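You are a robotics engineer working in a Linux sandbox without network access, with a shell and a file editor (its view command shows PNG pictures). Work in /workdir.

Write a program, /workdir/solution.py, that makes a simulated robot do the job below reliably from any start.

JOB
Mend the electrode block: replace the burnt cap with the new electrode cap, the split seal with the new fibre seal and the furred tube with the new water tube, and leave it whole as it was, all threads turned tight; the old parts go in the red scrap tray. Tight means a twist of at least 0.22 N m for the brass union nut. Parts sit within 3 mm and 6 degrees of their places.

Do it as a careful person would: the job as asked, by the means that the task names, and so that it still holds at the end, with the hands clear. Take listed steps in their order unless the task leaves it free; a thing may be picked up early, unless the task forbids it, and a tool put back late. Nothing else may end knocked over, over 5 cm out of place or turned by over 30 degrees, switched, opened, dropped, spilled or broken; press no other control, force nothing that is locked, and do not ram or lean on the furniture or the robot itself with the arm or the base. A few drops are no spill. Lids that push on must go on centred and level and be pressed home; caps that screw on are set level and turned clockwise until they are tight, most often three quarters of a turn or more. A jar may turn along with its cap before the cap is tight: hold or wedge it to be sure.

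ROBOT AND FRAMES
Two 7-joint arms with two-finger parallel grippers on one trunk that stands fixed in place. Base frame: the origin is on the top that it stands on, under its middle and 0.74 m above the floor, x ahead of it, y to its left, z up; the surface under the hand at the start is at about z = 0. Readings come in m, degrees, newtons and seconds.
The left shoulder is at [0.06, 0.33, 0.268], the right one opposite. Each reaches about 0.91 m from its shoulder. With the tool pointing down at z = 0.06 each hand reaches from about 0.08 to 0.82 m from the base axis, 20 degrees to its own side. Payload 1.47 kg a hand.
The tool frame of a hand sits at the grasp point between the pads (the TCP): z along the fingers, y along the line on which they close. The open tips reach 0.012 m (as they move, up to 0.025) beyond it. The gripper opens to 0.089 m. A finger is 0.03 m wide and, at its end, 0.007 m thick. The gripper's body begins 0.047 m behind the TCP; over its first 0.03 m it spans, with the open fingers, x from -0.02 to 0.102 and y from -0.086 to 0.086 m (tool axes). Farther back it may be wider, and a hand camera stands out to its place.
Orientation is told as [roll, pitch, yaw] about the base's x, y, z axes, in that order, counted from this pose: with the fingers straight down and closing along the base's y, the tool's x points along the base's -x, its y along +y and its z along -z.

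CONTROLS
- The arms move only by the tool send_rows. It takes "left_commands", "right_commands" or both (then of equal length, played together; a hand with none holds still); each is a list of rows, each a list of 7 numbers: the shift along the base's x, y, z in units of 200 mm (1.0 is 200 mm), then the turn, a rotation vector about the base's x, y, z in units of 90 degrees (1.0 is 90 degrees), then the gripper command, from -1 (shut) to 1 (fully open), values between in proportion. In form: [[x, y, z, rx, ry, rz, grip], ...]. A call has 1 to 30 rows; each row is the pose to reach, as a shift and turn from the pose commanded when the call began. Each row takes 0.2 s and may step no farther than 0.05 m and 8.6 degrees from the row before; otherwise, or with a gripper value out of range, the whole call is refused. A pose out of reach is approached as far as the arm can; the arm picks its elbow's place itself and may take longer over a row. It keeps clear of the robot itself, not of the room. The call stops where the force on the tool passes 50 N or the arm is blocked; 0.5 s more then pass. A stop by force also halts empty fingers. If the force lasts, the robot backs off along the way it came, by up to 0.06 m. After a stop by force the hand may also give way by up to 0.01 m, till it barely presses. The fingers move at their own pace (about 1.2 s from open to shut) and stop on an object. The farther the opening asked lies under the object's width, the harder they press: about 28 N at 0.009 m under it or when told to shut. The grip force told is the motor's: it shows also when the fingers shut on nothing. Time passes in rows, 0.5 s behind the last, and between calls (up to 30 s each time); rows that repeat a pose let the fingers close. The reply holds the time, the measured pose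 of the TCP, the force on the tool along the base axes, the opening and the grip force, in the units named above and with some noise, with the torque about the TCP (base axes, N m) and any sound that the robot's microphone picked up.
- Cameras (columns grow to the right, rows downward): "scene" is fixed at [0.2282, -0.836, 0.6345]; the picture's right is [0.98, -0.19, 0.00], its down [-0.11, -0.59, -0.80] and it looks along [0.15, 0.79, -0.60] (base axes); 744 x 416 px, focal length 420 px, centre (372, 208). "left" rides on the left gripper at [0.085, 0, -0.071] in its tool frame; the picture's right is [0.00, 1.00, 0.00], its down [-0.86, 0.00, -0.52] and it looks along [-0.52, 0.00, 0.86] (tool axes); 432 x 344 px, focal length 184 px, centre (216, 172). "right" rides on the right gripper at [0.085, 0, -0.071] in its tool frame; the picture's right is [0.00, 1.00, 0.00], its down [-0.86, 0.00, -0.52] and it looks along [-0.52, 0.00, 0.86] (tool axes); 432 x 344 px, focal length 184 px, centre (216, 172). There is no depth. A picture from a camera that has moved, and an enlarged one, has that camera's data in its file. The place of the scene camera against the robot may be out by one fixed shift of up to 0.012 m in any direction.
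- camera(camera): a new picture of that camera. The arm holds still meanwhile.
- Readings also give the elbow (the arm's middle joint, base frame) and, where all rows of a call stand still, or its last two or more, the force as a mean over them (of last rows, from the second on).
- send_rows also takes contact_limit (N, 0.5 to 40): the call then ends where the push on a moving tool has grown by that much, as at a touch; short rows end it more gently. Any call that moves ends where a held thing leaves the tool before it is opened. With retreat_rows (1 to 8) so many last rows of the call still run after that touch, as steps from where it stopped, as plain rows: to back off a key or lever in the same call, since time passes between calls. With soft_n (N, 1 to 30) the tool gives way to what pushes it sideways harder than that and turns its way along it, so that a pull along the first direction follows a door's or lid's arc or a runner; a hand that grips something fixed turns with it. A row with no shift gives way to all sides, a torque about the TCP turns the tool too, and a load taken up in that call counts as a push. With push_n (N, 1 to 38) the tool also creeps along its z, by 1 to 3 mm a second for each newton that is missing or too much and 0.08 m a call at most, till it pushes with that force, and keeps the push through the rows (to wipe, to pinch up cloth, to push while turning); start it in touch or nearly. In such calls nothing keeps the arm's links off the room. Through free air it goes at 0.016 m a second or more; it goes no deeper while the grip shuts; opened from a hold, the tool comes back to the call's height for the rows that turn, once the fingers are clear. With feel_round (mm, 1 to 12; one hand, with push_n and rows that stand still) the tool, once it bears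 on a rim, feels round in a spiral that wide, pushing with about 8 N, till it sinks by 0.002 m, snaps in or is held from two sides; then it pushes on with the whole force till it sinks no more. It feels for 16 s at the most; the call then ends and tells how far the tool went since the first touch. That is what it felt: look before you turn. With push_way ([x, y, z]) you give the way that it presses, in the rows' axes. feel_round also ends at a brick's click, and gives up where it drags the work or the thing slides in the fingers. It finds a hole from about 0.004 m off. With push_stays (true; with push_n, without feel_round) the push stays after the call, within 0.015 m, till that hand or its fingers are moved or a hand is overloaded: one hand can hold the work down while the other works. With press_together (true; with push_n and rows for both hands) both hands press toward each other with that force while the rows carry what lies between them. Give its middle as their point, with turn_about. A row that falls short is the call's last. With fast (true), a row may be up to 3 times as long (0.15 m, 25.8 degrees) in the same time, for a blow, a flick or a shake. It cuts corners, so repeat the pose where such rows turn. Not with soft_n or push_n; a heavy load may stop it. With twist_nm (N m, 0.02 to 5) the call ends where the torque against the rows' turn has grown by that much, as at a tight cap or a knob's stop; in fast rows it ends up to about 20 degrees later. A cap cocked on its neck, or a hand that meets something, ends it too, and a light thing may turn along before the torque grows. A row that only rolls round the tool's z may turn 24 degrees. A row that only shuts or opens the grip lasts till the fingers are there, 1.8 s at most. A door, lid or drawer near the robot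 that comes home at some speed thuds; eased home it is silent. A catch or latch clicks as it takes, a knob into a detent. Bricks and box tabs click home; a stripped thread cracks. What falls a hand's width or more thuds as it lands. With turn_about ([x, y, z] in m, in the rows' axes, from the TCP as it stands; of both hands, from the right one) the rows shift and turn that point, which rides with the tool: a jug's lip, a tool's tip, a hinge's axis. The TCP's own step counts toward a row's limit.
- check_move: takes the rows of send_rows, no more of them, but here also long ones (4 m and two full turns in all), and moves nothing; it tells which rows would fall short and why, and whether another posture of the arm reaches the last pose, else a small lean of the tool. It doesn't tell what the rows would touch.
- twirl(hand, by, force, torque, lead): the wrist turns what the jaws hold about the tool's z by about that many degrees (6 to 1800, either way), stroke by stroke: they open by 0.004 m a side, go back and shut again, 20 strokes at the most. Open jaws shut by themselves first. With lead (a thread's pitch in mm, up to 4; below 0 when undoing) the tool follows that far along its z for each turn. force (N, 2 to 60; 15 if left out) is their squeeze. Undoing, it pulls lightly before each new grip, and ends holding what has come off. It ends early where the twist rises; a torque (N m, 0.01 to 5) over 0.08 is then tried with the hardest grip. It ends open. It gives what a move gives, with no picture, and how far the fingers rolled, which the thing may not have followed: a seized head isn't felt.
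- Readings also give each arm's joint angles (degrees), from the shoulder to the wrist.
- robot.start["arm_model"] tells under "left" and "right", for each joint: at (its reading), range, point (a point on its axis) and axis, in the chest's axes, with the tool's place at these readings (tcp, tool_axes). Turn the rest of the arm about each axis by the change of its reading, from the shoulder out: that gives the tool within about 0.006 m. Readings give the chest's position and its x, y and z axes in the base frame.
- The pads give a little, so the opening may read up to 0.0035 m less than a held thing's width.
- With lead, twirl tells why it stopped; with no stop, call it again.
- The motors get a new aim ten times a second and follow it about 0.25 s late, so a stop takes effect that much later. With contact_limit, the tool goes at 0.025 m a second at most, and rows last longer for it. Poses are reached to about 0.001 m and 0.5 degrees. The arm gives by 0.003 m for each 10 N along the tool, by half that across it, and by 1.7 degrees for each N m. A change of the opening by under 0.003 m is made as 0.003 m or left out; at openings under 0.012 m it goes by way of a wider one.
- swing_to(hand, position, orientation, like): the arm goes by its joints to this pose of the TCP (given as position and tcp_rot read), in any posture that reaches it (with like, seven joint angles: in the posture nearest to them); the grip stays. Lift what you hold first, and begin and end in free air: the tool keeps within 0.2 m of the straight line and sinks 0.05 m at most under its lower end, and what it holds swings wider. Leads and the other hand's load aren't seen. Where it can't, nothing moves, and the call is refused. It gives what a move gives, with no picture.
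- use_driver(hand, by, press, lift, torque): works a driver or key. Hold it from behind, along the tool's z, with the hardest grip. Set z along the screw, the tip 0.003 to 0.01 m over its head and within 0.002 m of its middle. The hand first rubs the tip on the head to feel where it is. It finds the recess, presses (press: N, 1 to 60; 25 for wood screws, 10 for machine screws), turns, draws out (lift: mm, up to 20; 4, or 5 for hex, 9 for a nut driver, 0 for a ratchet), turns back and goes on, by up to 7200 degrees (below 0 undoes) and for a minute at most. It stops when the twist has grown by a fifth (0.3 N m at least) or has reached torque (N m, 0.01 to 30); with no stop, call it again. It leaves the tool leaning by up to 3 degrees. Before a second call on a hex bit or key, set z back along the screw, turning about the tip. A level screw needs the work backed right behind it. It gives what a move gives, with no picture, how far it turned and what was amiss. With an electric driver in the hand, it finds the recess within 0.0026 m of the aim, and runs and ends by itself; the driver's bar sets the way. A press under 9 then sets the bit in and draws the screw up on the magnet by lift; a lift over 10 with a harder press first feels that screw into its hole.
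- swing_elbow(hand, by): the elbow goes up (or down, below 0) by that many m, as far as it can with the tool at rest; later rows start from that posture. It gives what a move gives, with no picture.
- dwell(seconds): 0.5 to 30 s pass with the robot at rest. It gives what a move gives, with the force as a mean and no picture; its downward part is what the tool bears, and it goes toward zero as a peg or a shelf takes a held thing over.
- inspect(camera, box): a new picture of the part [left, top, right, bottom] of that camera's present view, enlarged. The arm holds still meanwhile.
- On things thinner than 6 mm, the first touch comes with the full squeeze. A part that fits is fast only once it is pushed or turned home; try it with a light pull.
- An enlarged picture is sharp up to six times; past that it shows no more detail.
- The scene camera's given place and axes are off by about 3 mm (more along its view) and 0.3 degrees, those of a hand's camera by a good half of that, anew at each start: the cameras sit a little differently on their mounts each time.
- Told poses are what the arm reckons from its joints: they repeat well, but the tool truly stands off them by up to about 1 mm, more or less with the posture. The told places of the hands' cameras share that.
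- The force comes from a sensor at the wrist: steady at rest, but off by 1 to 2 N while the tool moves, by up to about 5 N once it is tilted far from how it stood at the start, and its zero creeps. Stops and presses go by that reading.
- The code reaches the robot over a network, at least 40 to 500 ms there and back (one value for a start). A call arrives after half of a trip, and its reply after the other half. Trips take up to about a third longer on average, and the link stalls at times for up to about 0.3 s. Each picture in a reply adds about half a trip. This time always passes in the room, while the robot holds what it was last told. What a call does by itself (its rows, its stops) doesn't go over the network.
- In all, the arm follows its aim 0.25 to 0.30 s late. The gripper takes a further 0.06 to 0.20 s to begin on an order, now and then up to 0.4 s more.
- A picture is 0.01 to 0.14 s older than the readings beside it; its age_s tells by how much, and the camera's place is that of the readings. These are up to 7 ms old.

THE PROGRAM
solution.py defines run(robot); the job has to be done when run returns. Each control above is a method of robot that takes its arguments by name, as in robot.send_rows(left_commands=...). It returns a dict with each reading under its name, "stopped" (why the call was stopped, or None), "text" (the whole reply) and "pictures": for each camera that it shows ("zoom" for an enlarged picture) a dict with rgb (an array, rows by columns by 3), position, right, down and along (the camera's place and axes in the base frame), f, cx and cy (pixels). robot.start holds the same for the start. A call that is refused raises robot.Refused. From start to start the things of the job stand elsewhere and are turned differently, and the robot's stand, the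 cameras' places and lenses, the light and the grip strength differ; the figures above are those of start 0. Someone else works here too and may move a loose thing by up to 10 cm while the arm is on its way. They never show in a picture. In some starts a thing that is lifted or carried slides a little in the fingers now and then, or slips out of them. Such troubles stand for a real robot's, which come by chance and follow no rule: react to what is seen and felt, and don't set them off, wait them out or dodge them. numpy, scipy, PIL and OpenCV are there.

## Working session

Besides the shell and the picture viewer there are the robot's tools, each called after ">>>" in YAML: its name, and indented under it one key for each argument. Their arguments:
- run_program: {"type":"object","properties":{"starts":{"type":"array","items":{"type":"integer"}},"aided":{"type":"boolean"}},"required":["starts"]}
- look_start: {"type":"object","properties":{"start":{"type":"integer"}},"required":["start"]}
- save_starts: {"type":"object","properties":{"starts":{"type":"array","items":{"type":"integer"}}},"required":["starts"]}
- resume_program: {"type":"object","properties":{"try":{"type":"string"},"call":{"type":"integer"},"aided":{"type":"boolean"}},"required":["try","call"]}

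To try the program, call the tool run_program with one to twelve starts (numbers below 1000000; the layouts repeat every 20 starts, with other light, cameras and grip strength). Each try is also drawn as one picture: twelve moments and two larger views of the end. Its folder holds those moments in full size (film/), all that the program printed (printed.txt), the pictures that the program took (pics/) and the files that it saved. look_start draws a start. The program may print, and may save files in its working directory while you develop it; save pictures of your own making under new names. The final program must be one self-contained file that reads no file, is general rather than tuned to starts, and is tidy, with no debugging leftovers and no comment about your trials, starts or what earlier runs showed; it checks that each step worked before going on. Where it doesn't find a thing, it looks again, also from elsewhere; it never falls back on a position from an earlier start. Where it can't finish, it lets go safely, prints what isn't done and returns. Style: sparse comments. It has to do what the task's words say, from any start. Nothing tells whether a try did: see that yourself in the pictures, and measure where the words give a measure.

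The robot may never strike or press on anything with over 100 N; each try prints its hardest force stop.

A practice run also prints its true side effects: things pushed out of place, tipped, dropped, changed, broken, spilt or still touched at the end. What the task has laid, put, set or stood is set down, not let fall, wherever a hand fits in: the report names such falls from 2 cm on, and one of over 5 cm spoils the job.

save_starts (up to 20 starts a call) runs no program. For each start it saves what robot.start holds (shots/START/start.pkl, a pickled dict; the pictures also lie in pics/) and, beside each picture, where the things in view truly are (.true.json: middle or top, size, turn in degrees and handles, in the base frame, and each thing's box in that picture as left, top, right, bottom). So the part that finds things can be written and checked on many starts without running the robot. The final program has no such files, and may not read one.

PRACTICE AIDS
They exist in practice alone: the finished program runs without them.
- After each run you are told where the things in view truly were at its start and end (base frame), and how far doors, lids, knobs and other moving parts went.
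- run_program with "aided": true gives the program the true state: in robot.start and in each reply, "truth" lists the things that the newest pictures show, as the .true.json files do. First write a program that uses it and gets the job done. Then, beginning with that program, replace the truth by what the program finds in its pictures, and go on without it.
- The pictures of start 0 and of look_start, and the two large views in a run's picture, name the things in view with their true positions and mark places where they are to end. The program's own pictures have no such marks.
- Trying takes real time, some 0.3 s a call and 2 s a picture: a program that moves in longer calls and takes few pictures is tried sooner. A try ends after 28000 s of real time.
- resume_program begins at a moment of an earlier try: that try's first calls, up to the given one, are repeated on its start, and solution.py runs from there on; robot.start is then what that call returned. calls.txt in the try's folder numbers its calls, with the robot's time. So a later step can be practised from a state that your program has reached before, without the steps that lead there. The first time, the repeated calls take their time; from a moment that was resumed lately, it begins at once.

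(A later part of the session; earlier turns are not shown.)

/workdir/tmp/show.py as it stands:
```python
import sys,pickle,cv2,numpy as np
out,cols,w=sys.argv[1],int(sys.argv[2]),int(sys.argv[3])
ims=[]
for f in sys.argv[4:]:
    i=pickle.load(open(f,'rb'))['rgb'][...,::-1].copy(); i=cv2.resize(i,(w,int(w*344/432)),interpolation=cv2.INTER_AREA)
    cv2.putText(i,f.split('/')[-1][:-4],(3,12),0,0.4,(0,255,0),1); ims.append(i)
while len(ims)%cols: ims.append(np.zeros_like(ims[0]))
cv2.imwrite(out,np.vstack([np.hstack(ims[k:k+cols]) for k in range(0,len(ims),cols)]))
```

```bash
cd /workdir && awk '/SLIP nut \[162/,/SLIP shank/' runs/034_start1/log.txt | cut -c1-200 | grep -v "  hyp" | head -60; sed -n '/^150 /,/^200 /p' runs/034_start1/moves.txt | cut -c1-250
```

```text
[296s c161 p39] SLIP nut [162.97  95.58  19.12] 0.0 23.1
[299s c165 p41] locate [156.05 105.17  -0.37] off [-7.    9.01  0.01] q 0.16
[299s c165 p41]    colour nut 0.77
[304s c169 p43] recognise nut [162.98  95.62  19.  ] None
[369s c205 p57] recognise nut [402.8  177.99  80.54] None
[403s c223 p63] locate [155.59 104.85  -0.36] off [-7.46  8.69  0.02] q 0.16
[403s c223 p63]    colour nut 0.73
[408s c227 p65] recognise nut [162.98  95.62  19.  ] (array([157.18, 106.66,  -0.54]), array([0.02, 0.  , 1.  ]), np.float64(0.8707410841769186))
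[421s c232 p66] locate [158.21 106.7   -0.79] off [ 1.03  0.04 -0.25] q 0.7
[421s c232 p66]    colour nut 0.91
[426s c235 p66] grip nut 0.0381 27.4 [0. 0. 1.] [-6.46  0.    0.  ]
[432s c239 p66] lower nut True [-0.07 -1.16 -0.49]
[436s c242 p67] locate [399.34  84.6   48.06] off [ 0.09 -0.31 -0.08] q 0.63
[436s c242 p67]    colour shank 1.0
[441s c245 p67] grip shank 0.0195 27.6 [0. 0. 1.] [39.16  0.    0.  ]
[450s c250 p67] SLIP shank [379.74 226.56 152.16] 0.0 21.1
150 273.2 l send<jaws<grip<grip (1, ([0., 0., 0.])) {} -> [224.7 142.6  29.7] [-0.5 45.  53.8] F [-0.4  1.1  0.3] w 0.0381 27.3 j [  76    1  -58  163   60   52 -160] 
151 274.6 l send<follow<move<grip (4, ([ 0.,  0., 20.])) {} -> [224.3 143.   50. ] [-0.5 45.  53.9] F [ 0.   1.2 -1.1] w 0.0381 27.1 j [  73  -10  -57  165   48   48 -150] 
152 281.4 l send<follow<travel<carry (24, ([-71.61, -45.95,   0.52])) {} -> [152.2  97.3  50.6] [  0.  -34.9  -6.5] F [ 0.5 -0.6 -0.8] w 0.0381 27.3 j [ 81 -19   8 174 -62  37 -43] 
153 283.6 l send<follow<move<feel (6, ([  0.,   0., -22.])) {'contact_limit': 2.5} -> [152.5  97.2  28.6] [  0.  -34.9  -6.4] F [ 0.6 -0.7 -1. ] w 0.0381 27.7 j [ 78 -11   9 172 -71  35 -34] stopped in row 6 (left hand): the force on the tool changed
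154 284.6 l send<jaws<let_go<fetch (1, ([0., 0., 0.])) {} -> [152.6  97.2  28.6] [  0.  -34.9  -6.4] F [ 0.6 -0.6 -0.3] w 0.0499 0.1 j [ 78 -11   9 172 -71  35 -34] 
155 288.1 l send<follow<travel<hover (14, ([ 9.4, -1.2, 66.4])) {} -> [162.1  95.5  95.4] [ 0.2  0.  -6.5] F [-0.3 -0.2 -0.3] w 0.0539 0.1 j [  93  -35  -31  168  -25   45 -102] 
157 289.4 l send<follow<move<grip (2, ([  0.95,   0.66, -41.38])) {} -> [162.4  96.8  53.5] [ 0.2 -0.1 -6.5] F [-0.3  0.1 -0.1] w 0.0539 0.2 j [  94  -24  -34  171  -26   32 -102] 
158 290.8 l send<follow<move<grip (4, ([  0.65,  -0.64, -19.48])) {'contact_limit': 6} -> [163.4  95.7  34.2] [-0.2 -0.1 -6.3] F [-0.3 -0.2 -0.4] w 0.0539 0.2 j [  95  -18  -36  171  -25   25 -103] 
159 292.2 l send<jaws<grip<grip (1, ([0., 0., 0.])) {} -> [163.9  95.5  34.3] [-0.2 -0.1 -6.3] F [-0.3  0.1 -0.1] w 0.0381 28.1 j [  95  -18  -36  171  -25   25 -103] 
160 293.9 l send<follow<move<grip (5, ([ 0.,  0., 20.])) {} -> [163.9  95.6  53.8] [-0.2 -0.1 -6.3] F [-0.3 -0.3 -0.8] w 0.0381 0.9 j [  95  -24  -36  171  -27   32 -102] 
161 296.0 r catch<attempt<persist<transfer dwell {'seconds': 1.5} -> [ 221.4 -673.9  330.1] [  -0.1    0.  -125. ] F [-0.1 -0.3 -0.4] w 0.0319 0.0 j [ -61  -19   -3  120   -1   80 -119] 
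163 297.8 l send<jaws<catch<attempt (1, ([0., 0., 0.])) {} -> [163.9  95.6  53.9] [-0.2 -0.1 -6.3] F [-0.5 -0.1  0.1] w 0.0499 0.0 j [  95  -24  -36  170  -27   32 -102] 
164 298.9 l send<follow<move<travel (2, ([-0.85,  0.56, 40.72])) {} -> [162.4  96.4  94.7] [-0.3 -0.2 -6.3] F [-0.2  0.  -0.3] w 0.0539 0.1 j [  93  -36  -32  169  -26   45 -101] 
166 301.6 l send<follow<travel<both_sides (9, ([ 0.58, -0.78, 83.3 ])) {} -> [163.3  95.5 177.5] [ 0.2  0.  24.1] F [-0.4 -0.2  0. ] w 0.0601 0.2 j [ 87 -44 -20 160 -15  63 -76] 
168 304.1 l send<roll<both_sides<examine (8, ([ 0., -0.,  0.])) {} -> [163.5  95.4 177.9] [  -0.2    0.1 -155.8] F [-0.4  0.3  0.2] w 0.0601 0.0 j [ 46 -44  19 160  15  63  78] 
170 309.5 l send<follow<travel<overlook (14, ([ 19.61, -45.55,  42.1 ])) {} -> [183.2  49.9 220.1] [  0.2   0.1 113.4] F [-0.2  0.   0. ] w 0.0601 0.1 j [ 66 -32   0 148   0  65  -1] 
172 313.3 l swing<swing<view_from<look_round swing_to {} -> [342.  433.4 360. ] [ -0.2  14.8 -24.9] F [-0.5  0.3  0.2] w 0.0601 0.2 j [-10 -24  -2 118  -9  99 143] 
173 314.8 l send<jaws<view_from<look_round (1, ([0., 0., 0.])) {} -> [341.8 433.1 359.8] [ -0.2  14.8 -24.9] F [-0.6  0.4  0.1] w 0.0887 0.0 j [-10 -24  -2 118  -9  99 143] 
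175 318.6 l swing<swing<view_from<look_round swing_to {} -> [448.6 -59.5 359.8] [  0.    0.2 135. ] F [-0.5  0.  -0.5] w 0.0887 0.0 j [44 16  1 76  0 89  0] 
177 322.3 l swing<swing<view_from<look_round swing_to {} -> [338.4 134.9 359.7] [-0.2  9.9 10.1] F [-0.5  0.1 -0.2] w 0.0887 0.0 j [  32  -20   -1  114    6   93 -139] 
179 324.4 l swing<swing<park<use swing_to {} -> [410.8 405.2 345.8] [-0.2  5.1 64.3] F [-0.7  0.2 -0.3] w 0.0887 0.1 j [ -14  -20    0  118    4   86 -131] 
180 326.9 l swing<swing<park<use swing_to {} -> [221.8 674.  330. ] [  0.    0.1 124.9] F [-0.4 -0.1 -0.3] w 0.0887 0.1 j [ -62  -19   -3  119   -1   80 -119] 
181 333.6 r swing<swing<view_from<look_round swing_to {} -> [ 341.9 -432.9  359.9] [-0.2 15.  24.9] F [-0.1 -0.3 -0.2] w 0.0319 0.1 j [-15 -24   2 118  -9  98 142] 
182 335.2 r send<jaws<view_from<look_round (1, ([0., 0., 0.])) {} -> [ 341.9 -432.9  359.8] [-0.2 15.  24.9] F [-0.1 -0.1 -0.5] w 0.0887 0.0 j [-15 -24   2 118  -9  98 142] 
184 339.0 r swing<swing<view_from<look_round swing_to {} -> [449.1  59.3 359.7] [   0.    -0.1 -135.1] F [-0.1 -0.3 -0.6] w 0.0887 0.1 j [44 16  1 75  0 89  0] 
186 342.8 r swing<swing<view_from<look_round swing_to {} -> [ 338.3 -134.9  359.6] [  0.    9.9 -10. ] F [ 0.1 -0.4 -0.3] w 0.0887 0.1 j [  31  -20   -1  114    6   93 -140] 
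188 344.7 r swing<swing<park<use swing_to {} -> [ 410.4 -405.8  345.2] [  0.2   5.3 -64.2] F [-0.7 -0.2 -0.7] w 0.0887 0.0 j [ -13  -20   -1  118    4   86 -131] 
189 346.4 r swing<swing<park<use swing_to {} -> [ 219.1 -674.8  330.1] [   0.1    0.4 -125.1] F [-0.6 -0.3 -0.5] w 0.0887 0.1 j [ -62  -19   -3  120   -1   80 -119] 
190 349.1 l swing<swing<view_from<look_round swing_to {} -> [474.6 384.4 344.6] [ 0.   3.9 60.4] F [-0.6  0.   0.1] w 0.0887 0.0 j [ -10  -10    0  108    3   84 -129] 
191 351.1 l swing<swing<view_from<look_round swing_to {} -> [322.3 -46.7 360. ] [ 0.1  7.9 -9.9] F [-1.5  0.2 -0.2] w 0.0887 0.0 j [  39    2   14   92    5   92 -137] 
193 355.6 l swing<swing<view_from<look_round swing_to {} -> [493.5 253.5 359.8] [  0.2  -0.1 169.9] F [-0.7 -0.1 -0.4] w 0.0887 0.1 j [ 14  -7  -4 103   0  84   0] 
195 357.8 l swing<swing<view_from<look_round swing_to {} -> [186.1  58.  359.7] [  0.   -0.1 114.8] F [-0.6  0.  -0.3] w 0.0887 0.1 j [ 63 -34   2 126   1  88  -1] 
197 359.8 l swing<swing<view_from<look_round swing_to {} -> [355.5 278.8 359.5] [  0.2   0.1 170.1] F [-0.7 -0.1  0.2] w 0.0887 0.1 j [ 10 -34   0 126   0  88   0] 
199 362.1 l swing<swing<view_from<look_round swing_to {} -> [271.8 542.5 359.7] [   0.1    0.  -135.1] F [-0.6 -0.1  0. ] w 0.0887 0.2 j [-44 -34  -1 126   0  88   0] 
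201 365.0 l swing<swing_down<travel<both_sides swing_to {} -> [402.9 177.8 230.4] [-0.1 -0.2 66.1] F [-0.6  0.1  0.1] w 0.0887 0.0 j [ 23 -18   1 135   0  63 -90] 
202 366.2 l send<follow<swing_down<travel (3, ([ -0.1 ,   0.19, -52.4 ])) {} -> [403.  177.9 177. ] [ 0.   0.3 66.2] F [-0.7  0.1 -0.4] w 0.0601 0.1 j [ 23 -14   1 141   1  54 -90] 
204 368.8 l send<roll<both_sides<examine (8, ([0., 0., 0.])) {} -> [403.2 177.9 177.4] [   0.1   -0.6 -113.6] F [-0.7 -0.1 -0.3] w 0.0601 0.0 j [  1 -16  21 141   8  54  84] 
206 371.8 l send<follow<move<swing (2, ([ 0. ,  0. , 42.6])) {} -> [402.3 178.3 219.6] [   0.2   -0.5 -113.9] F [-0.9 -0.2 -0.4] w 0.0601 0.2 j [  2 -19  20 136   8  62  83] 
207 376.6 l swing<swing<park<use swing_to {} -> [219.9 674.3 329.8] [ -0.1   0.1 124.9] F [-0.8  0.  -0.4] w 0.0601 0.0 j [ -62  -19   -3  120   -1   80 -119] 
208 379.2 r swing<swing<view_from<look_round swing_to {} -> [ 473.8 -386.2  344.4] [  0.1   4.  -60.3] F [-0.2 -0.3 -0.4] w 0.0887 0.0 j [  -9  -10   -1  108    3   84 -130] 
209 382.0 r swing<swing<view_from<look_round swing_to {} -> [324.3  46.5 360.4] [ 0.   7.9 10. ] F [ 0.1 -0.5 -0.2] w 0.0887 0.1 j [  37    2   15   92    5   92 -138] 
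211 386.4 r swing<swing<view_from<look_round swing_to {} -> [ 493.1 -254.2  359.8] [   0.2    0.2 -170. ] F [-0.1 -0.7 -0.2] w 0.0887 0.0 j [ 13  -7  -2 103   0  84   0] 
213 388.7 r swing<swing<view_from<look_round swing_to {} -> [186.1 -58.3 359.9] [   0.     0.  -114.9] F [-0.2 -0.5 -0.1] w 0.0887 0.1 j [ 63 -34   2 126   1  88  -1] 
215 390.9 r swing<swing<view_from<look_round swing_to {} -> [ 355.5 -278.1  360.2] [  -0.1   -0.1 -169.8] F [-0.3 -0.5 -0.3] w 0.0887 0.0 j [ 10 -34   0 126   0  88   0] 
217 392.9 r swing<swing<view_from<look_round swing_to {} -> [ 271.4 -542.5  360. ] [ -0.1  -0.3 135.1] F [-0.2 -0.5 -0.2] w 0.0887 0.1 j [-43 -34  -1 126  -1  88   0] 
219 396.3 r swing<swing<park<use swing_to {} -> [ 221.1 -674.7  329.6] [  -0.1    0.2 -125.1] F [-0.2 -0.4  0. ] w 0.0887 0.0 j [ -61  -19   -3  119   -1   80 -119] 
220 399.1 l swing<swing_down<travel<hover swing_to {} -> [380.  343.2 281.7] [ 0.  -0.1 62.2] F [-0.9  0.2  0. ] w 0.0601 0.1 j [  -2  -31    0  137    0   74 -120] 
221 401.3 l swing<swing_down<travel<hover swing_to {} -> [163.   96.8 230.4] [ 0.1 -0.3 -6.3] F [-0.9 -0.3 -0.4] w 0.0601 0.1 j [  66  -45    0  154    0   72 -120] 
222 402.9 l send<follow<swing_down<travel (5, ([   0.05,   -0.64, -135.78])) {} -> [163.8  96.4  95. ] [ 0.1  0.4 -6.2] F [-0.9 -0.3  0.2] w 0.0539 0.1 j [  66  -31   -1  169    0   42 -120] 
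224 405.6 l send<follow<travel<both_sides (9, ([-0.82, -0.78, 83.  ])) {} -> [162.6  95.5 176.9] [-0.3  0.1 23.8] F [-0.9  0.1 -0.3] w 0.0601 0.0 j [ 60 -43   6 161   5  61 -94] 
226 408.1 l send<roll<both_sides<examine (8, ([-0.,  0.,  0.])) {} -> [162.   95.7 177.8] [   0.4   -0.3 -156.1] F [-1.1 -0.2 -0.2] w 0.0601 0.1 j [ 20 -56  41 159  35  73  58] 
228 411.8 l straighten<travel<hover<confirm swing_elbow {'by': 0.2} -> [162.3  95.7 177.4] [   0.4   -0.3 -156.3] F [-0.9  0.1 -0.3] w 0.0601 0.0 j [ 61 -43   5 161   4  61  86] 
229 419.2 l send<follow<travel<hover (30, ([ -5.12,  10.96, -55.1 ])) {} -> [157.4 105.9 122.1] [ 0.   0.2 -6.4] F [-0.8  0.1 -0.1] w 0.0539 0.0 j [107 -51 -44 166 -38  61 -90] 
230 420.0 l send<follow<travel<hover (1, ([ -0.22,   0.76, -27.64])) {} -> [156.7 106.8  95. ] [ 0.  -0.2 -6.4] F [-1.2 -0.1 -0.1] w 0.0539 0.1 j [107 -46 -48 169 -41  54 -90] 
231 421.3 l straighten<travel<hover<confirm swing_elbow {'by': 0.2} -> [156.8 106.6  94.2] [ 0.1 -0.2 -6.4] F [-1.  -0.2  0.1] w 0.0539 0.1 j [  85  -36  -22  171  -19   45 -106] 
233 422.6 l send<follow<move<grip (2, ([  1.41,   0.1 , -40.59])) {} -> [158.3 106.6  54. ] [ 0.1 -0.2 -6.4] F [-1.  -0.3  0. ] w 0.0539 0.1 j [  85  -26  -25  173  -21   32 -106] 
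234 424.2 l send<follow<move<grip (5, ([ -0.09,   0.1 , -20.39])) {'contact_limit': 6} -> [158.8 106.6  33.5] [-0.2  0.1 -6.4] F [-0.9  0.   0.1] w 0.0539 0.1 j [  86  -19  -27  174  -20   25 -107] 
235 426.2 l send<jaws<grip<grip (1, ([0., 0., 0.])) {} -> [158.9 106.6  33.6] [-0.3  0.1 -6.4] F [-0.8 -0.1  0.2] w 0.0381 27.4 j [  86  -19  -27  174  -20   25 -107] 
236 427.6 l send<follow<move<grip (4, ([ 0.,  0., 20.])) {} -> [158.6 106.7  53.6] [-0.3  0.1 -6.4] F [-1.1 -0.1 -1.1] w 0.0381 26.9 j [  85  -26  -25  173  -20   32 -107] 
237 428.5 l send<follow<move<travel (1, ([4.1 , 1.24, 2.79])) {} -> [162.3 108.1  56.7] [ 0.1  0.5 -5.3] F [-1.2 -0.1 -0.9] w 0.0381 26.9 j [  85  -26  -26  173  -20   33 -107] 
238 430.3 l send<follow<move<feel (6, ([  0.,   0., -22.])) {'contact_limit': 2.5} -> [162.3 107.9  34.2] [ 0.1  0.4 -5.4] F [-0.7 -0.2 -0.8] w 0.0381 27.4 j [  86  -19  -27  173  -20   25 -108] 
239 431.5 l send<follow<move<feel (6, ([  0.,   0., -12.])) {'contact_limit': 2.5} -> [162.8 106.7  33.9] [ 0.1  0.4 -5.4] F [-1.2  0.2 -0.1] w 0.0381 27.0 j [  86  -19  -27  173  -19   25 -108] stopped in row 3 (left hand): the force on the tool cha
240 432.5 l send<jaws<let_go<set_aside (1, ([0., 0., 0.])) {} -> [162.3 107.6  34. ] [ 0.1  0.4 -5.4] F [-0.8 -0.1 -0.1] w 0.0499 0.1 j [  86  -19  -27  173  -19   25 -108] 
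241 436.0 l send<follow<travel<hover (14, ([236.96, -22.69, 133.74])) {} -> [400.2  85.5 168.2] [ 0.  -0.1 39.2] F [-0.7  0.   0.2] w 0.036 0.1 j [  74   -7  -37  133   -5   52 -101] 
243 437.1 l send<follow<move<grip (1, ([-0.86, -0.9 , -6.74])) {} -> [399.   84.2 160.7] [ 0.  -0.1 39.1] F [-0.7  0.  -0.1] w 0.036 0.0 j [  74   -6  -37  134   -5   51 -101] 
244 439.9 l send<follow<move<grip (11, ([  0.34,   0.4 , -52.64])) {'contact_limit': 6} -> [398.8  84.7 107.9] [ 0.  -0.1 39.1] F [-0.9  0.1  0. ] w 0.036 0.0 j [  73    1  -37  138    1   41 -106] 
245 441.4 l send<jaws<grip<grip (1, ([0., 0., 0.])) {} -> [399.2  84.5 108.1] [-0.1 -0.1 39.1] F [-0.4 -0.7  0.1] w 0.0195 27.6 j [  73    1  -37  138    1   41 -106] 
246 442.8 l send<follow<move<grip (4, ([ 0.,  0., 20.])) {} -> [398.6  84.4 127.6] [ 0.  -0.1 39.1] F [-0.4  0.  -1.8] w 0.0195 28.2 j [  72   -2  -36  136   -2   45 -104] 
247 445.2 l send<follow<travel<carry (9, ([-15.27, 112.74,  84.44])) {} -> [383.4 197.3 212.4] [ 0.2  0.  54. ] F [-0.8 -0.3 -1.9] w 0.0195 28.0 j [ 62 -28 -36 141 -18  64 -88] 
248 446.6 l send<follow<move<carry (1, ([-4.09, 29.57, -0.36])) {} -> [379.7 226.5 212.3] [ 0.   0.  54.2] F [-0.7 -0.1 -0.3] w 0.0319 0.0 j [ 59 -32 -37 143 -20  65 -90] 
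249 448.0 l send<jaws<carry<insert (1, ([0., 0., 0.])) {} -> [379.7 226.5 212.2] [ 0.   0.  54.2] F [-0.9  0.  -0.2] w 0.0 21.5 j [ 59 -32 -37 143 -20  65 -90] 
250 450.1 r catch<attempt<persist<transfer dwell {'seconds': 1.5} -> [ 221.2 -674.6  329.7] [  -0.1    0.2 -125.2] F [-0.4 -0.3  0. ] w 0.0887 0.0 j [ -61  -19   -3  119   -1   80 -119] 
252 451.8 l send<jaws<catch<attempt (1, ([0., 0., 0.])) {} -> [379.7 226.5 212.2] [ 0.   0.  54.2] F [-0.8 -0.3 -0.2] w 0.0319 0.2 j [ 59 -32 -37 143 -20  65 -90] 
253 453.1 l straighten<travel<both_sides<examine swing_elbow {'by': 0.2} -> [379.4 226.7 212.1] [ 0.   0.1 54.2] F [-0.7 -0.1  0. ] w 0.0319 0.0 j [  35  -26  -15  144   -8   62 -101] 
254 454.7 l send<follow<travel<both_sides (5, ([  0.38,  -0.09, -34.1 ])) {} -> [380.6 226.7 178.3] [ 0.1  0.1 72.1] F [-0.8 -0.4 -0.1] w 0.0601 0.0 j [ 32 -23 -13 148  -6  55 -85] 
256 457.1 l send<roll<both_sides<examine (8, ([0., 0., 0.])) {} -> [380.1 226.7 178. ] [  -0.3   -0.4 -107.8] F [-0.7  0.1 -0.1] w 0.0601 0.1 j [  1 -23  16 147   8  56  83] 
258 467.8 l send<follow<travel<overlook (30, ([-47.9 ,  15.29,  42.  ])) {} -> [332.  242.1 219.8] [ 0.2  0.2 27. ] F [-0.6  0.   0. ] w 0.0601 0.1 j [  44  -40  -22  150  -15   69 -121] 
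259 468.7 l send<follow<travel<overlook (1, ([ 0.2 , -0.11,  0.2 ])) {} -> [332.4 241.6 219.8] [-0.3  0.1 27. ] F [-0.8  0.3 -0.7] w 0.0601 0.1 j [  44  -40  -23  150  -15   68 -121] 
261 471.1 l send<follow<travel<both_sides (8, ([-36.82,  -7.89, -41.8 ])) {} -> [295.6 234.2 178.7] [ 0.2 -0.1 67.9] F [-0.8 -0.1 -0.2] w 0.0601 0.0 j [ 34 -43 -12 161  -9  63 -82] 
263 473.6 l send<roll<both_sides<examine (8, ([ 0., -0.,  0.])) {} -> [295.1 234.3 178.4] [  -0.4    0.  -111.8] F [-0.6  0.3 -0.5] w 0.0601 0.2 j [ -6 -47  26 160  21  66  72] 
< truncated lines 97-353 >
...} -> [126.6  59.3  47.2] [ -0.1 -44.7 -27.1] F [ 0.1 -0.9 -0.1] w 0.0195 0.1 j [ 55 -16  45 172 -82  32 -30] 
571 1039.3 l send<follow<travel<hover (15, ([ 23.4, -11.3,  75.8])) {} -> [150.4  48.5 123.4] [  0.1  -0.1 -12.2] F [-1.3  0.   0.8] w 0.0236 0.1 j [  89  -27  -17  160  -11   46 -112] 
573 1040.6 l send<follow<move<grip (2, ([ -1.66,  -0.64, -38.19])) {} -> [148.9  48.1  84.7] [  0.1  -0.2 -12.3] F [-1.6  0.1  0.4] w 0.0236 0.0 j [  89  -20  -18  162  -10   37 -112] 
574 1042.2 l send<follow<move<grip (5, ([ -0.16,  -0.24, -21.49])) {'contact_limit': 6} -> [149.1  47.6  63.1] [ -0.3   0.2 -12.2] F [-1.3  0.1  0.2] w 0.0236 0.0 j [  90  -15  -19  164   -9   31 -114] 
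575 1043.7 l send<jaws<grip<grip (1, ([0., 0., 0.])) {} -> [148.6  47.1  63.2] [ -0.3   0.2 -12.2] F [-1.1 -0.3  0.4] w 0.0081 28.8 j [  90  -15  -19  164   -9   31 -113] 
576 1045.3 l send<follow<move<grip (5, ([ 0.,  0., 20.])) {} -> [148.4  47.3  83.3] [ -0.3   0.2 -12.2] F [-1.4 -0.1  0.2] w 0.0081 27.4 j [  89  -19  -18  163  -10   36 -113] 
577 1049.4 l send<follow<travel<carry (17, ([250.89, -32.44,  61.7 ])) {} -> [399.8  15.4 145.3] [ 0.3  0.1 26.8] F [-1.3 -0.2  0.6] w 0.0081 28.0 j [  73    6  -30  125    4   50 -113] 
579 1050.7 l send<follow<move<settle (1, ([ -0.27,  -1.14, -14.73])) {} -> [399.8  14.6 130. ] [-0.5  0.3 26.8] F [-1.3  0.4  0.8] w 0.0081 27.5 j [  72    7  -30  127    5   47 -114] 
580 1051.5 l send<follow<move<settle (1, ([-0.21, -0.41,  0.57])) {} -> [399.4  13.  131.6] [-0.6  0.3 26.7] F [-1.1  0.2  0.6] w 0.0081 27.1 j [  72    7  -30  127    5   47 -114] 
581 1052.3 l send<follow<move<settle (1, ([ 0.14,  1.29, -1.03])) {} -> [399.9  14.5 130.1] [-0.5  0.3 26.8] F [-1.3  0.2  0.5] w 0.0081 28.0 j [  72    7  -30  127    5   47 -114] 
582 1055.9 l send<follow<move<feel (14, ([  0.,   0., -42.])) {'contact_limit': 2.5} -> [399.2  14.2  93. ] [-0.5  0.3 26.8] F [-1.2 -0.2  1.2] w 0.0081 27.8 j [  75   12  -32  129   10   41 -118] stopped in row 14 (left hand): the force on the tool 
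583 1056.9 l send<jaws<let_go<insert (1, ([0., 0., 0.])) {} -> [399.2  14.2  92.9] [-0.5  0.3 26.8] F [-1.1 -0.1  0.4] w 0.0201 0.1 j [  75   12  -32  129   10   41 -118] 
584 1058.2 l send<follow<move<travel (3, ([ 0.07,  0.65, 59.92])) {} -> [399.2  15.7 152.8] [-0.1  0.2 32.3] F [-1.5 -0.6  0.5] w 0.0239 0.0 j [  76    5  -33  125    4   51 -108] 
586 1059.5 l send<follow<move<travel (2, ([ 0.07, -0.85, -6.98])) {} -> [399.9  14.5 145.5] [ 0.1  0.2 47.3] F [-1.3 -0.2  0.7] w 0.0459 0.0 j [ 75   6 -33 126   4  50 -93] 
588 1060.6 l send<follow<move<travel (1, ([-0.63,  0.35,  0.32])) {} -> [399.5  14.8 145.7] [-0.1 -0.3 47.1] F [-1.2 -0.1  0.3] w 0.0459 0.1 j [ 76   6 -33 126   4  50 -93] 
590 1061.9 l send<follow<move<grip (2, ([ -0.75,   2.21, -47.04])) {} -> [398.3  17.2  98.8] [ 0.  -0.3 47.1] F [-1.3  0.2  0.8] w 0.0459 0.1 j [ 74  11 -31 129   8  42 -96] 
591 1063.2 l send<follow<move<grip (3, ([  0.45,  -0.19, -13.14])) {'contact_limit': 6} -> [398.3  17.4  85.7] [ 0.1  0.2 47.1] F [-1.2 -0.2  0.9] w 0.0459 0.1 j [ 73  12 -30 129  10  40 -98] 
592 1064.9 l send<jaws<grip<grip (1, ([0., 0., 0.])) {} -> [398.8  16.9  86.8] [-0.3  0.2 47.1] F [ 0.  -1.6  3.2] w 0.0288 11.2 j [ 73  12 -30 130  10  40 -98] 
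593 1066.5 l send<follow<move<grip (5, ([ 0.,  0., 20.])) {} -> [398.5  16.9 106.2] [-0.1  0.2 47.1] F [-1.2 -0.1  0.7] w 0.0288 10.9 j [ 73  10 -31 129   8  43 -96] 
594 1067.4 l send<follow<move<travel (1, ([ 0.74, -2.08, 17.95])) {} -> [399.3  15.3 123.1] [ 0.   0.2 47.1] F [-1.4 -0.1  0.5] w 0.0288 11.2 j [ 73   8 -31 127   6  46 -94] 
596 1068.9 l send<follow<move<settle (1, ([  0.2 ,  -1.04, -13.93])) {} -> [399.2  13.8 110.2] [ 0.   0.2 47.1] F [-1.4  0.   0.7] w 0.0288 10.5 j [ 73  10 -30 128   7  44 -95] 
597 1069.7 l send<follow<move<settle (1, ([ 0.3 ,  0.46, -1.03])) {} -> [399.9  14.4 109.2] [-0.1  0.2 47.1] F [-1.3 -0.2  0.7] w 0.0288 10.8 j [ 73  10 -30 128   7  44 -96] 
598 1072.3 l send<follow<move<feel (9, ([  0.,   0., -27.])) {'contact_limit': 2.5} -> [399.8  14.2  86.1] [ 0.   0.2 47.1] F [-1.5 -0.2  1.2] w 0.0288 10.5 j [ 75  13 -33 129  11  41 -98] stopped in row 9 (left hand): the force on the tool changed b
599 1073.5 l send<jaws<let_go<insert (1, ([0., 0., 0.])) {} -> [399.8  14.2  86.1] [ 0.   0.2 47.1] F [-1.4 -0.4  0.6] w 0.0425 0.0 j [ 75  13 -33 129  11  41 -98] 
600 1074.8 l send<follow<move<travel (3, ([-0.53,  0.65, 59.72])) {} -> [398.8  15.8 146.2] [-0.1  0.2 47.1] F [-1.2 -0.2  0.8] w 0.0465 0.0 j [ 76   5 -34 126   4  50 -93] 
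602 1078.3 l send<follow<travel<hover (13, ([-27.94, 273.46, -20.6 ])) {} -> [371.5 289.  125.1] [ 0.1 -0.1 52.4] F [-1.3 -0.1  0.7] w 0.0363 0.0 j [ 53 -30 -46 155 -28  50 -98] 
603 1079.6 l straighten<travel<hover<confirm swing_elbow {'by': 0.2} -> [371.2 288.5 125.3] [ 0.1 -0.1 52.4] F [-1.2 -0.4  0.6] w 0.0363 0.0 j [  32  -24  -25  156  -14   46 -109] 
605 1080.7 l send<follow<move<grip (1, ([-0.37,  0.7 , -6.04])) {} -> [371.5 289.3 119.6] [ 0.  -0.1 52.4] F [-1.4 -0.2  0.9] w 0.0363 0.0 j [  32  -23  -26  157  -14   45 -109] 
606 1083.5 l send<follow<move<grip (11, ([ -0.67,  -0.1 , -53.74])) {'contact_limit': 6} -> [370.2 289.4  65.4] [ 0.1 -0.1 52.4] F [-1.3 -0.2  0.9] w 0.0363 0.0 j [  34  -13  -28  160  -12   32 -112] 
607 1084.4 l send<follow<move<settle (1, ([ 0.63, -0.2 ,  0.46])) {} -> [370.4 289.4  65.7] [ 0.  -0.1 52.4] F [-1.6 -0.4  0.8] w 0.0363 0.1 j [  34  -13  -28  160  -12   32 -112] 
608 1085.8 l send<jaws<grip<grip (1, ([0., 0., 0.])) {} -> [371.4 289.6  65.9] [ 0.1  0.2 52.7] F [-1.2 -0.5  1. ] w 0.0195 27.5 j [  34  -12  -28  160  -11   32 -112] 
609 1087.4 l send<follow<move<grip (5, ([ 0.,  0., 20.])) {} -> [370.4 289.   85.9] [ 0.1  0.2 52.7] F [-1.6  0.  -1.1] w 0.0195 28.2 j [  33  -17  -27  159  -13   37 -110] 
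610 1091.7 l send<follow<travel<carry (17, ([  29.4 , -273.75,   72.95])) {} -> [399.8  15.4 158.6] [-0.2  0.2 37. ] F [-1.2 -0.5 -1.2] w 0.0195 28.5 j [  49    4   -6  125    1   52 -101] 
612 1093.2 l send<follow<move<settle (1, ([  0.82,   0.11, -13.33])) {} -> [401.   15.3 145.6] [-0.1  0.2 37. ] F [-1.3 -0.2 -1.1] w 0.0195 27.7 j [  48    5   -6  126    1   49 -101] 
613 1096.8 l send<follow<move<feel (14, ([  0.,   0., -41.])) {'contact_limit': 2.5} -> [401.1  15.2 108.2] [-0.1  0.2 37. ] F [-1.  -0.1 -1.3] w 0.0195 27.4 j [  48    9   -5  128    2   43 -102] stopped in row 14 (left hand): the force on the tool 
614 1097.8 l send<jaws<let_go<insert (1, ([0., 0., 0.])) {} -> [401.1  15.1 108.4] [-0.2  0.2 37. ] F [-1.3  0.   0.2] w 0.0319 0.0 j [  48    9   -5  128    2   43 -102] 
615 1100.6 l send<follow<travel<hover (10, ([-119.1,   92.9,  -13.4])) {} -> [281.6 108.3  94.2] [ 0.4 -0.1 15. ] F [-1.5 -0.1  0.5] w 0.0539 0.1 j [  49  -16   -4  159   -2   38 -118] 
617 1101.9 l send<follow<move<grip (2, ([  0.21,  -0.32, -40.2 ])) {} -> [282.4 108.3  54.3] [-0.1  0.3 15. ] F [-1.1  0.1  1. ] w 0.0539 0.1 j [  50   -9   -5  160   -1   28 -120] 
618 1103.5 l send<follow<move<grip (5, ([ -0.59,  -0.32, -20.3 ])) {'contact_limit': 6} -> [282.  107.9  33.7] [ 0.  -0.2 15.1] F [-1.3 -0.2  0.5] w 0.0539 0.1 j [  50   -4   -5  161   -1   23 -119] 
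619 1105.5 l send<jaws<grip<grip (1, ([0., 0., 0.])) {} -> [282.  107.8  33.8] [ 0.  -0.2 15.1] F [-1.3  0.   0.6] w 0.0381 27.5 j [  50   -4   -5  161   -1   23 -119] 
620 1107.1 l send<follow<move<grip (5, ([ 0.,  0., 20.])) {} -> [281.7 107.7  54.6] [-0.1 -0.2 15.1] F [-1.5  0.1 -0.5] w 0.0381 27.1 j [  49   -9   -4  160   -2   28 -118] 
621 1110.0 l send<follow<travel<carry (11, ([117.67, -92.76, 123.92])) {} -> [399.9  15.  177.9] [-0.3 -0.3 42.2] F [-1.6  0.1  0.1] w 0.0381 26.8 j [ 46   2  -4 124   0  54 -95] 
623 1111.5 l send<follow<move<settle (1, ([ -0.48,  -1.06, -12.91])) {} -> [399.   13.8 165.5] [-0.3 -0.3 42.1] F [-1.2  0.  -0.3] w 0.0381 27.1 j [ 46   3  -3 124   0  52 -95] 
624 1112.3 l send<follow<move<settle (1, ([ 0.42,  0.13, -0.51])) {} -> [398.8  14.  165. ] [-0.2 -0.3 42.1] F [-1.4  0.1 -0.2] w 0.0381 27.5 j [ 46   3  -3 125   0  52 -95] 
625 1113.2 l send<follow<move<settle (1, ([ 0.66, -0.11, -0.01])) {} -> [400.3  13.8 164.4] [-0.2 -0.3 42.1] F [-1.3  0.1 -0.2] w 0.0381 27.3 j [ 46   3  -4 124   0  52 -95] 
626 1114.0 l send<follow<move<settle (1, ([-0.84,  0.09,  0.59])) {} -> [398.7  14.  165.2] [-0.3 -0.3 42.1] F [-1.2  0.  -0.3] w 0.0381 27.4 j [ 46   3  -3 125   0  52 -95] 
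627 1119.8 l send<follow<move<feel (25, ([  0.,   0., -74.])) {'contact_limit': 2.5} -> [399.5  14.5  94.2] [-0.3 -0.3 42.1] F [-1.6  0.3  1. ] w 0.0381 27.2 j [ 46  10  -3 129   0  41 -95] stopped in row 25 (left hand): the force on the tool changed
628 1121.0 l send<jaws<let_go<insert (1, ([0., 0., 0.])) {} -> [398.8  13.9  94.3] [-0.3 -0.3 42.1] F [-1.4 -0.2  0.8] w 0.0505 0.0 j [ 46  10  -3 129   0  41 -95] 
629 1122.8 l send<roll<roll_to<wind (6, ([-0.,  0.,  0.])) {} -> [399.3  13.8  94.1] [  0.    0.2 137.1] F [-1.4 -0.1  0.7] w 0.0471 0.1 j [ 52  10  -9 129   2  41  -2] 
630 1124.9 l send<roll<roll_to<wind (7, ([-0.,  0.,  0.])) {} -> [399.2  13.7  94.2] [  0.1   0.  -72.6] F [-1.7 -0.3  0.5] w 0.0471 0.0 j [ 68  11 -26 128   7  42 145] 
631 1125.7 l send<follow<move<settle (1, ([ 0.07,  1.15, -5.8 ])) {} -> [399.4  15.5  88.1] [  0.1   0.  -72.9] F [-1.7 -0.3  0.2] w 0.0471 0.1 j [ 68  12 -25 129   8  41 144] 
632 1126.9 l send<jaws<tighten<fit_nut (1, ([0., 0., 0.])) {} -> [399.6  15.5  88.1] [  0.1   0.  -72.9] F [0.6 0.8 0.4] w 0.0375 13.8 j [ 68  12 -25 129   8  40 144] 
633 1131.6 l send<roll<tighten<fit_nut (14, ([ 0.  ,  0.  , -1.67])) {'twist_nm': 0.08} -> [399.2  14.6  86.8] [ -0.1  -0.2 -13. ] F [-0.7  0.2  0.6] w 0.0375 13.1 j [  35   11    8  129   -2   40 -148] 
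634 1135.6 l send<roll<roll_to<tighten (15, ([-0.,  0.,  0.])) {} -> [399.4  15.   87. ] [  0.3   0.1 -72.6] F [-1.5 -0.6  0.5] w 0.0484 0.1 j [ 68  12 -25 129   7  40 145] 
635 1136.4 l send<follow<move<settle (1, ([-0.13, -0.15,  1.4 ])) {} -> [399.1  15.3  88.2] [  0.3   0.1 -72.8] F [-1.6  0.   0.5] w 0.0484 0.1 j [ 68  12 -25 129   7  40 145] 
636 1138.2 l send<jaws<tighten<fit_nut (1, ([0., 0., 0.])) {} -> [399.5  15.5  88.1] [  0.4   0.1 -72.7] F [0.8 0.8 0.5] w 0.0381 14.0 j [ 68  12 -25 129   7  40 145] 
637 1143.2 l send<roll<tighten<fit_nut (14, ([ 0.01,  0.01, -1.67])) {'twist_nm': 0.08} -> [398.7  14.6  86.8] [  0.   -0.5 -12.9] F [-0.7  0.2  0.8] w 0.0381 14.1 j [  35   11    8  130   -3   39 -148] 
638 1147.1 l send<roll<roll_to<tighten (15, ([-0.,  0.,  0.])) {} -> [399.   15.1  86.6] [  0.5  -0.1 -73. ] F [-1.3  0.1  0.4] w 0.0484 0.1 j [ 68  12 -25 129   7  40 145] 
639 1147.9 l send<follow<move<settle (1, ([ 0.27, -0.25,  1.8 ])) {} -> [398.9  15.2  88.5] [  0.4  -0.2 -73. ] F [-1.4 -0.1  0.5] w 0.0484 0.0 j [ 68  12 -25 129   7  40 145] 
640 1149.6 l send<jaws<tighten<fit_nut (1, ([0., 0., 0.])) {} -> [399.6  14.6  88.6] [  0.5  -0.3 -73. ] F [ 0.7 -2.3  0.5] w 0.0375 13.6 j [ 68  12 -25 129   7  40 145] 
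641 1153.5 l send<roll<tighten<fit_nut (14, ([ 0.02, -0.  , -1.67])) {'twist_nm': 0.08} -> [399.8  14.6  87. ] [  0.   -0.6 -13. ] F [-0.6  0.2  0.5] w 0.0375 13.6 j [  35   11    8  129   -3   39 -148] 
642 1157.3 l send<roll<roll_to<tighten (15, ([-0.,  0.,  0.])) {} -> [399.8  14.9  86.9] [  0.6  -0.4 -72.5] F [-1.5 -0.1  0.6] w 0.0484 0.1 j [ 68  12 -25 130   7  39 145] 
643 1158.1 l send<follow<move<settle (1, ([-0.53, -0.05,  1.5 ])) {} -> [398.2  14.7  88.5] [  0.    0.  -72.7] F [-1.3 -0.2  0.3] w 0.0484 0.0 j [ 68  12 -25 129   8  41 145] 
644 1159.0 l send<follow<move<settle (1, ([ 1.07,  0.15, -0.1 ])) {} -> [400.2  14.4  88.4] [  0.    0.  -72.7] F [-1.4  0.   0.2] w 0.0484 0.0 j [ 68  12 -25 129   8  41 144] 
645 1159.8 l send<follow<move<settle (1, ([-0.93,  0.45,  0.  ])) {} -> [398.8  15.9  88.2] [  0.    0.  -72.7] F [-1.5 -0.4  0.4] w 0.0484 0.2 j [ 68  12 -25 129   8  41 144] 
646 1160.7 l send<follow<move<settle (1, ([ 0.47, -1.05,  0.2 ])) {} -> [399.5  15.   88.3] [  0.    0.  -72.7] F [-1.5 -0.2  0.4] w 0.0484 0.1 j [ 68  12 -25 129   8  41 144] 
647 1161.9 l send<jaws<tighten<fit_nut (1, ([0., 0., 0.])) {} -> [399.6  15.1  88.2] [  0.    0.  -72.7] F [0.4 0.7 0.5] w 0.0375 13.7 j [ 68  12 -25 129   8  41 144] 
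648 1165.8 l send<roll<tighten<fit_nut (14, ([ 0.  ,  0.  , -1.67])) {'twist_nm': 0.08} -> [399.8  14.   86.9] [ 0.   0.2 95.2] F [-0.2 -2.   0.6] w 0.0375 13.7 j [ 47  11  -4 129   1  40 -43] stopped in row 11 (left hand): the torque grew by the amo
649 1166.8 l send<jaws<tighten<fit_nut (1, ([0., 0., 0.])) {} -> [399.8  14.1  86.9] [ 0.   0.3 95.5] F [ 0.2 -2.3  0.5] w 0.0375 27.5 j [ 47  11  -4 129   2  40 -43] 
650 1167.7 l send<roll<tighten<fit_nut (1, ([-0.,  0.,  0.])) {} -> [399.8  14.5  86.9] [ 0.   0.2 93.9] F [-1.4 -1.1  0.8] w 0.0375 27.4 j [ 47  11  -4 129   1  40 -44] 
651 1168.6 l send<roll<tighten<fit_nut (1, ([-0.,  0.,  0.])) {} -> [399.8  14.7  87. ] [ 0.   0.2 92.2] F [-1.4 -0.9  0.7] w 0.0375 27.5 j [ 46  11  -4 129   1  40 -46] 
652 1169.4 l send<roll<tighten<fit_nut (1, ([-0.,  0.,  0.])) {} -> [399.8  14.8  87. ] [ 0.   0.2 90.3] F [-1.6 -0.6  0.6] w 0.0375 27.0 j [ 46  11  -3 129   1  40 -48] 
653 1170.6 l send<jaws<tighten<fit_nut (1, ([0., 0., 0.])) {} -> [399.7  14.8  86.9] [ 0.   0.2 89.6] F [-1.7 -0.1  0.6] w 0.048 0.1 j [ 46  11  -3 129   1  40 -48] 
654 1173.5 l send<follow<travel<hover (11, ([-0.43,  0.05, 61.92])) {} -> [399.7  14.4 149.5] [-0.1  0.1 47.1] F [-1.5 -0.3  0.9] w 0.0539 0.0 j [ 44   4  -1 125   0  50 -90] 
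656 1176.0 l send<follow<travel<hover (7, ([ -0.25, 140.43,  43.54])) {} -> [398.9 155.7 192.6] [ 0.2  0.  32.7] F [-1.6 -0.6  0.6] w 0.036 0.1 j [  39  -15  -12  138   -4   57 -117] 
658 1178.5 l send<follow<travel<hover (4, ([  0.36, -70.79,   0.54])) {} -> [399.6  85.2 193.1] [-0.1  0.  24.2] F [-1.5 -0.3  0.6] w 0.036 0.1 j [  44   -8   -8  131   -1   56 -119] 
660 1180.2 l send<follow<travel<hover (4, ([ -0.33, -70.35,  -0.28])) {} -> [399.8  14.7 192.7] [ 0.   0.  16.9] F [-1.9  0.   0.5] w 0.036 0.1 j [  47    1   -4  122    0   57 -120] 
662 1181.9 l send<follow<travel<hover (4, ([ -0.17, -69.67,   0.3 ])) {} -> [399.1 -55.1 193.1] [ 0.2 -0.3 11.7] F [-1.8 -0.2  0.4] w 0.036 0.1 j [  49   10    0  110    0   59 -119] 
664 1183.4 l send<jaws<withdraw<run (1, ([0., 0., 0.])) {} -> [399.1 -55.2 193.2] [ 0.1 -0.3 11.8] F [-1.8 -0.3  0.6] w 0.0459 0.2 j [  49   10    0  110    0   59 -119] 
665 1185.0 l send<follow<move<swing (1, ([-0. , -0. , 26.8])) {} -> [399.9 -55.7 219.2] [ 0.2 -0.3 11.8] F [-1.8  0.   0.7] w 0.0459 0.0 j [  49    9    0  108    0   64 -119] 
666 1187.0 l swing<swing<park<withdraw swing_to {} -> [502.5 394.9 274.2] [ 0.  -0.1 68.3] F [-1.7 -0.1  0.6] w 0.0459 0.0 j [  -3   -6   -5  116   -1   70 -120] 
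667 1188.8 l swing<swing<park<withdraw swing_to {} -> [220.4 674.1 329.8] [  0.   -0.1 124.9] F [-1.9 -0.1  0.5] w 0.0459 0.0 j [ -62  -19   -2  120   -1   80 -119] 
```

```bash
cd /workdir && grep -n "c16[59] \|c227 " runs/034_start1/log.txt | cut -c1-120; python tmp/show.py tmp/a.png 3 432 runs/034_start1/04[0-4]_*.pkl runs/034_start1/065_*.pkl
```

```text
86:[299s c165 p41] locate [156.05 105.17  -0.37] off [-7.    9.01  0.01] q 0.16
87:[299s c165 p41]    colour nut 0.77
88:[304s c169 p43]   hyp 0.68 1.06 0.0
89:[304s c169 p43]   hyp 0.2 0.83 0.28
90:[304s c169 p43]   hyp 0.16 0.76 0.04
91:[304s c169 p43]   hyp 0.15 0.76 0.18
92:[304s c169 p43]   hyp 0.15 0.77 0.09
93:[304s c169 p43]   hyp 0.13 0.72 0.13
94:[304s c169 p43]   hyp 0.14 0.76 0.02
95:[304s c169 p43]   hyp 0.14 0.73 0.0
96:[304s c169 p43] recognise nut [162.98  95.62  19.  ] None
108:[408s c227 p65]   hyp 0.64 1.1 0.0
109:[408s c227 p65]   hyp 0.21 0.87 0.2
110:[408s c227 p65]   hyp 0.16 0.8 0.16
111:[408s c227 p65]   hyp 0.15 0.84 0.16
112:[408s c227 p65]   hyp 0.15 0.8 0.18
113:[408s c227 p65]   hyp 0.17 0.81 0.17
114:[408s c227 p65]   hyp 0.16 0.8 0.26
115:[408s c227 p65]   hyp 0.13 0.79 0.11
116:[408s c227 p65] recognise nut [162.98  95.62  19.  ] (array([157.18, 106.66,  -0.54]), array([0.02, 0.  , 1.  ]), np
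```

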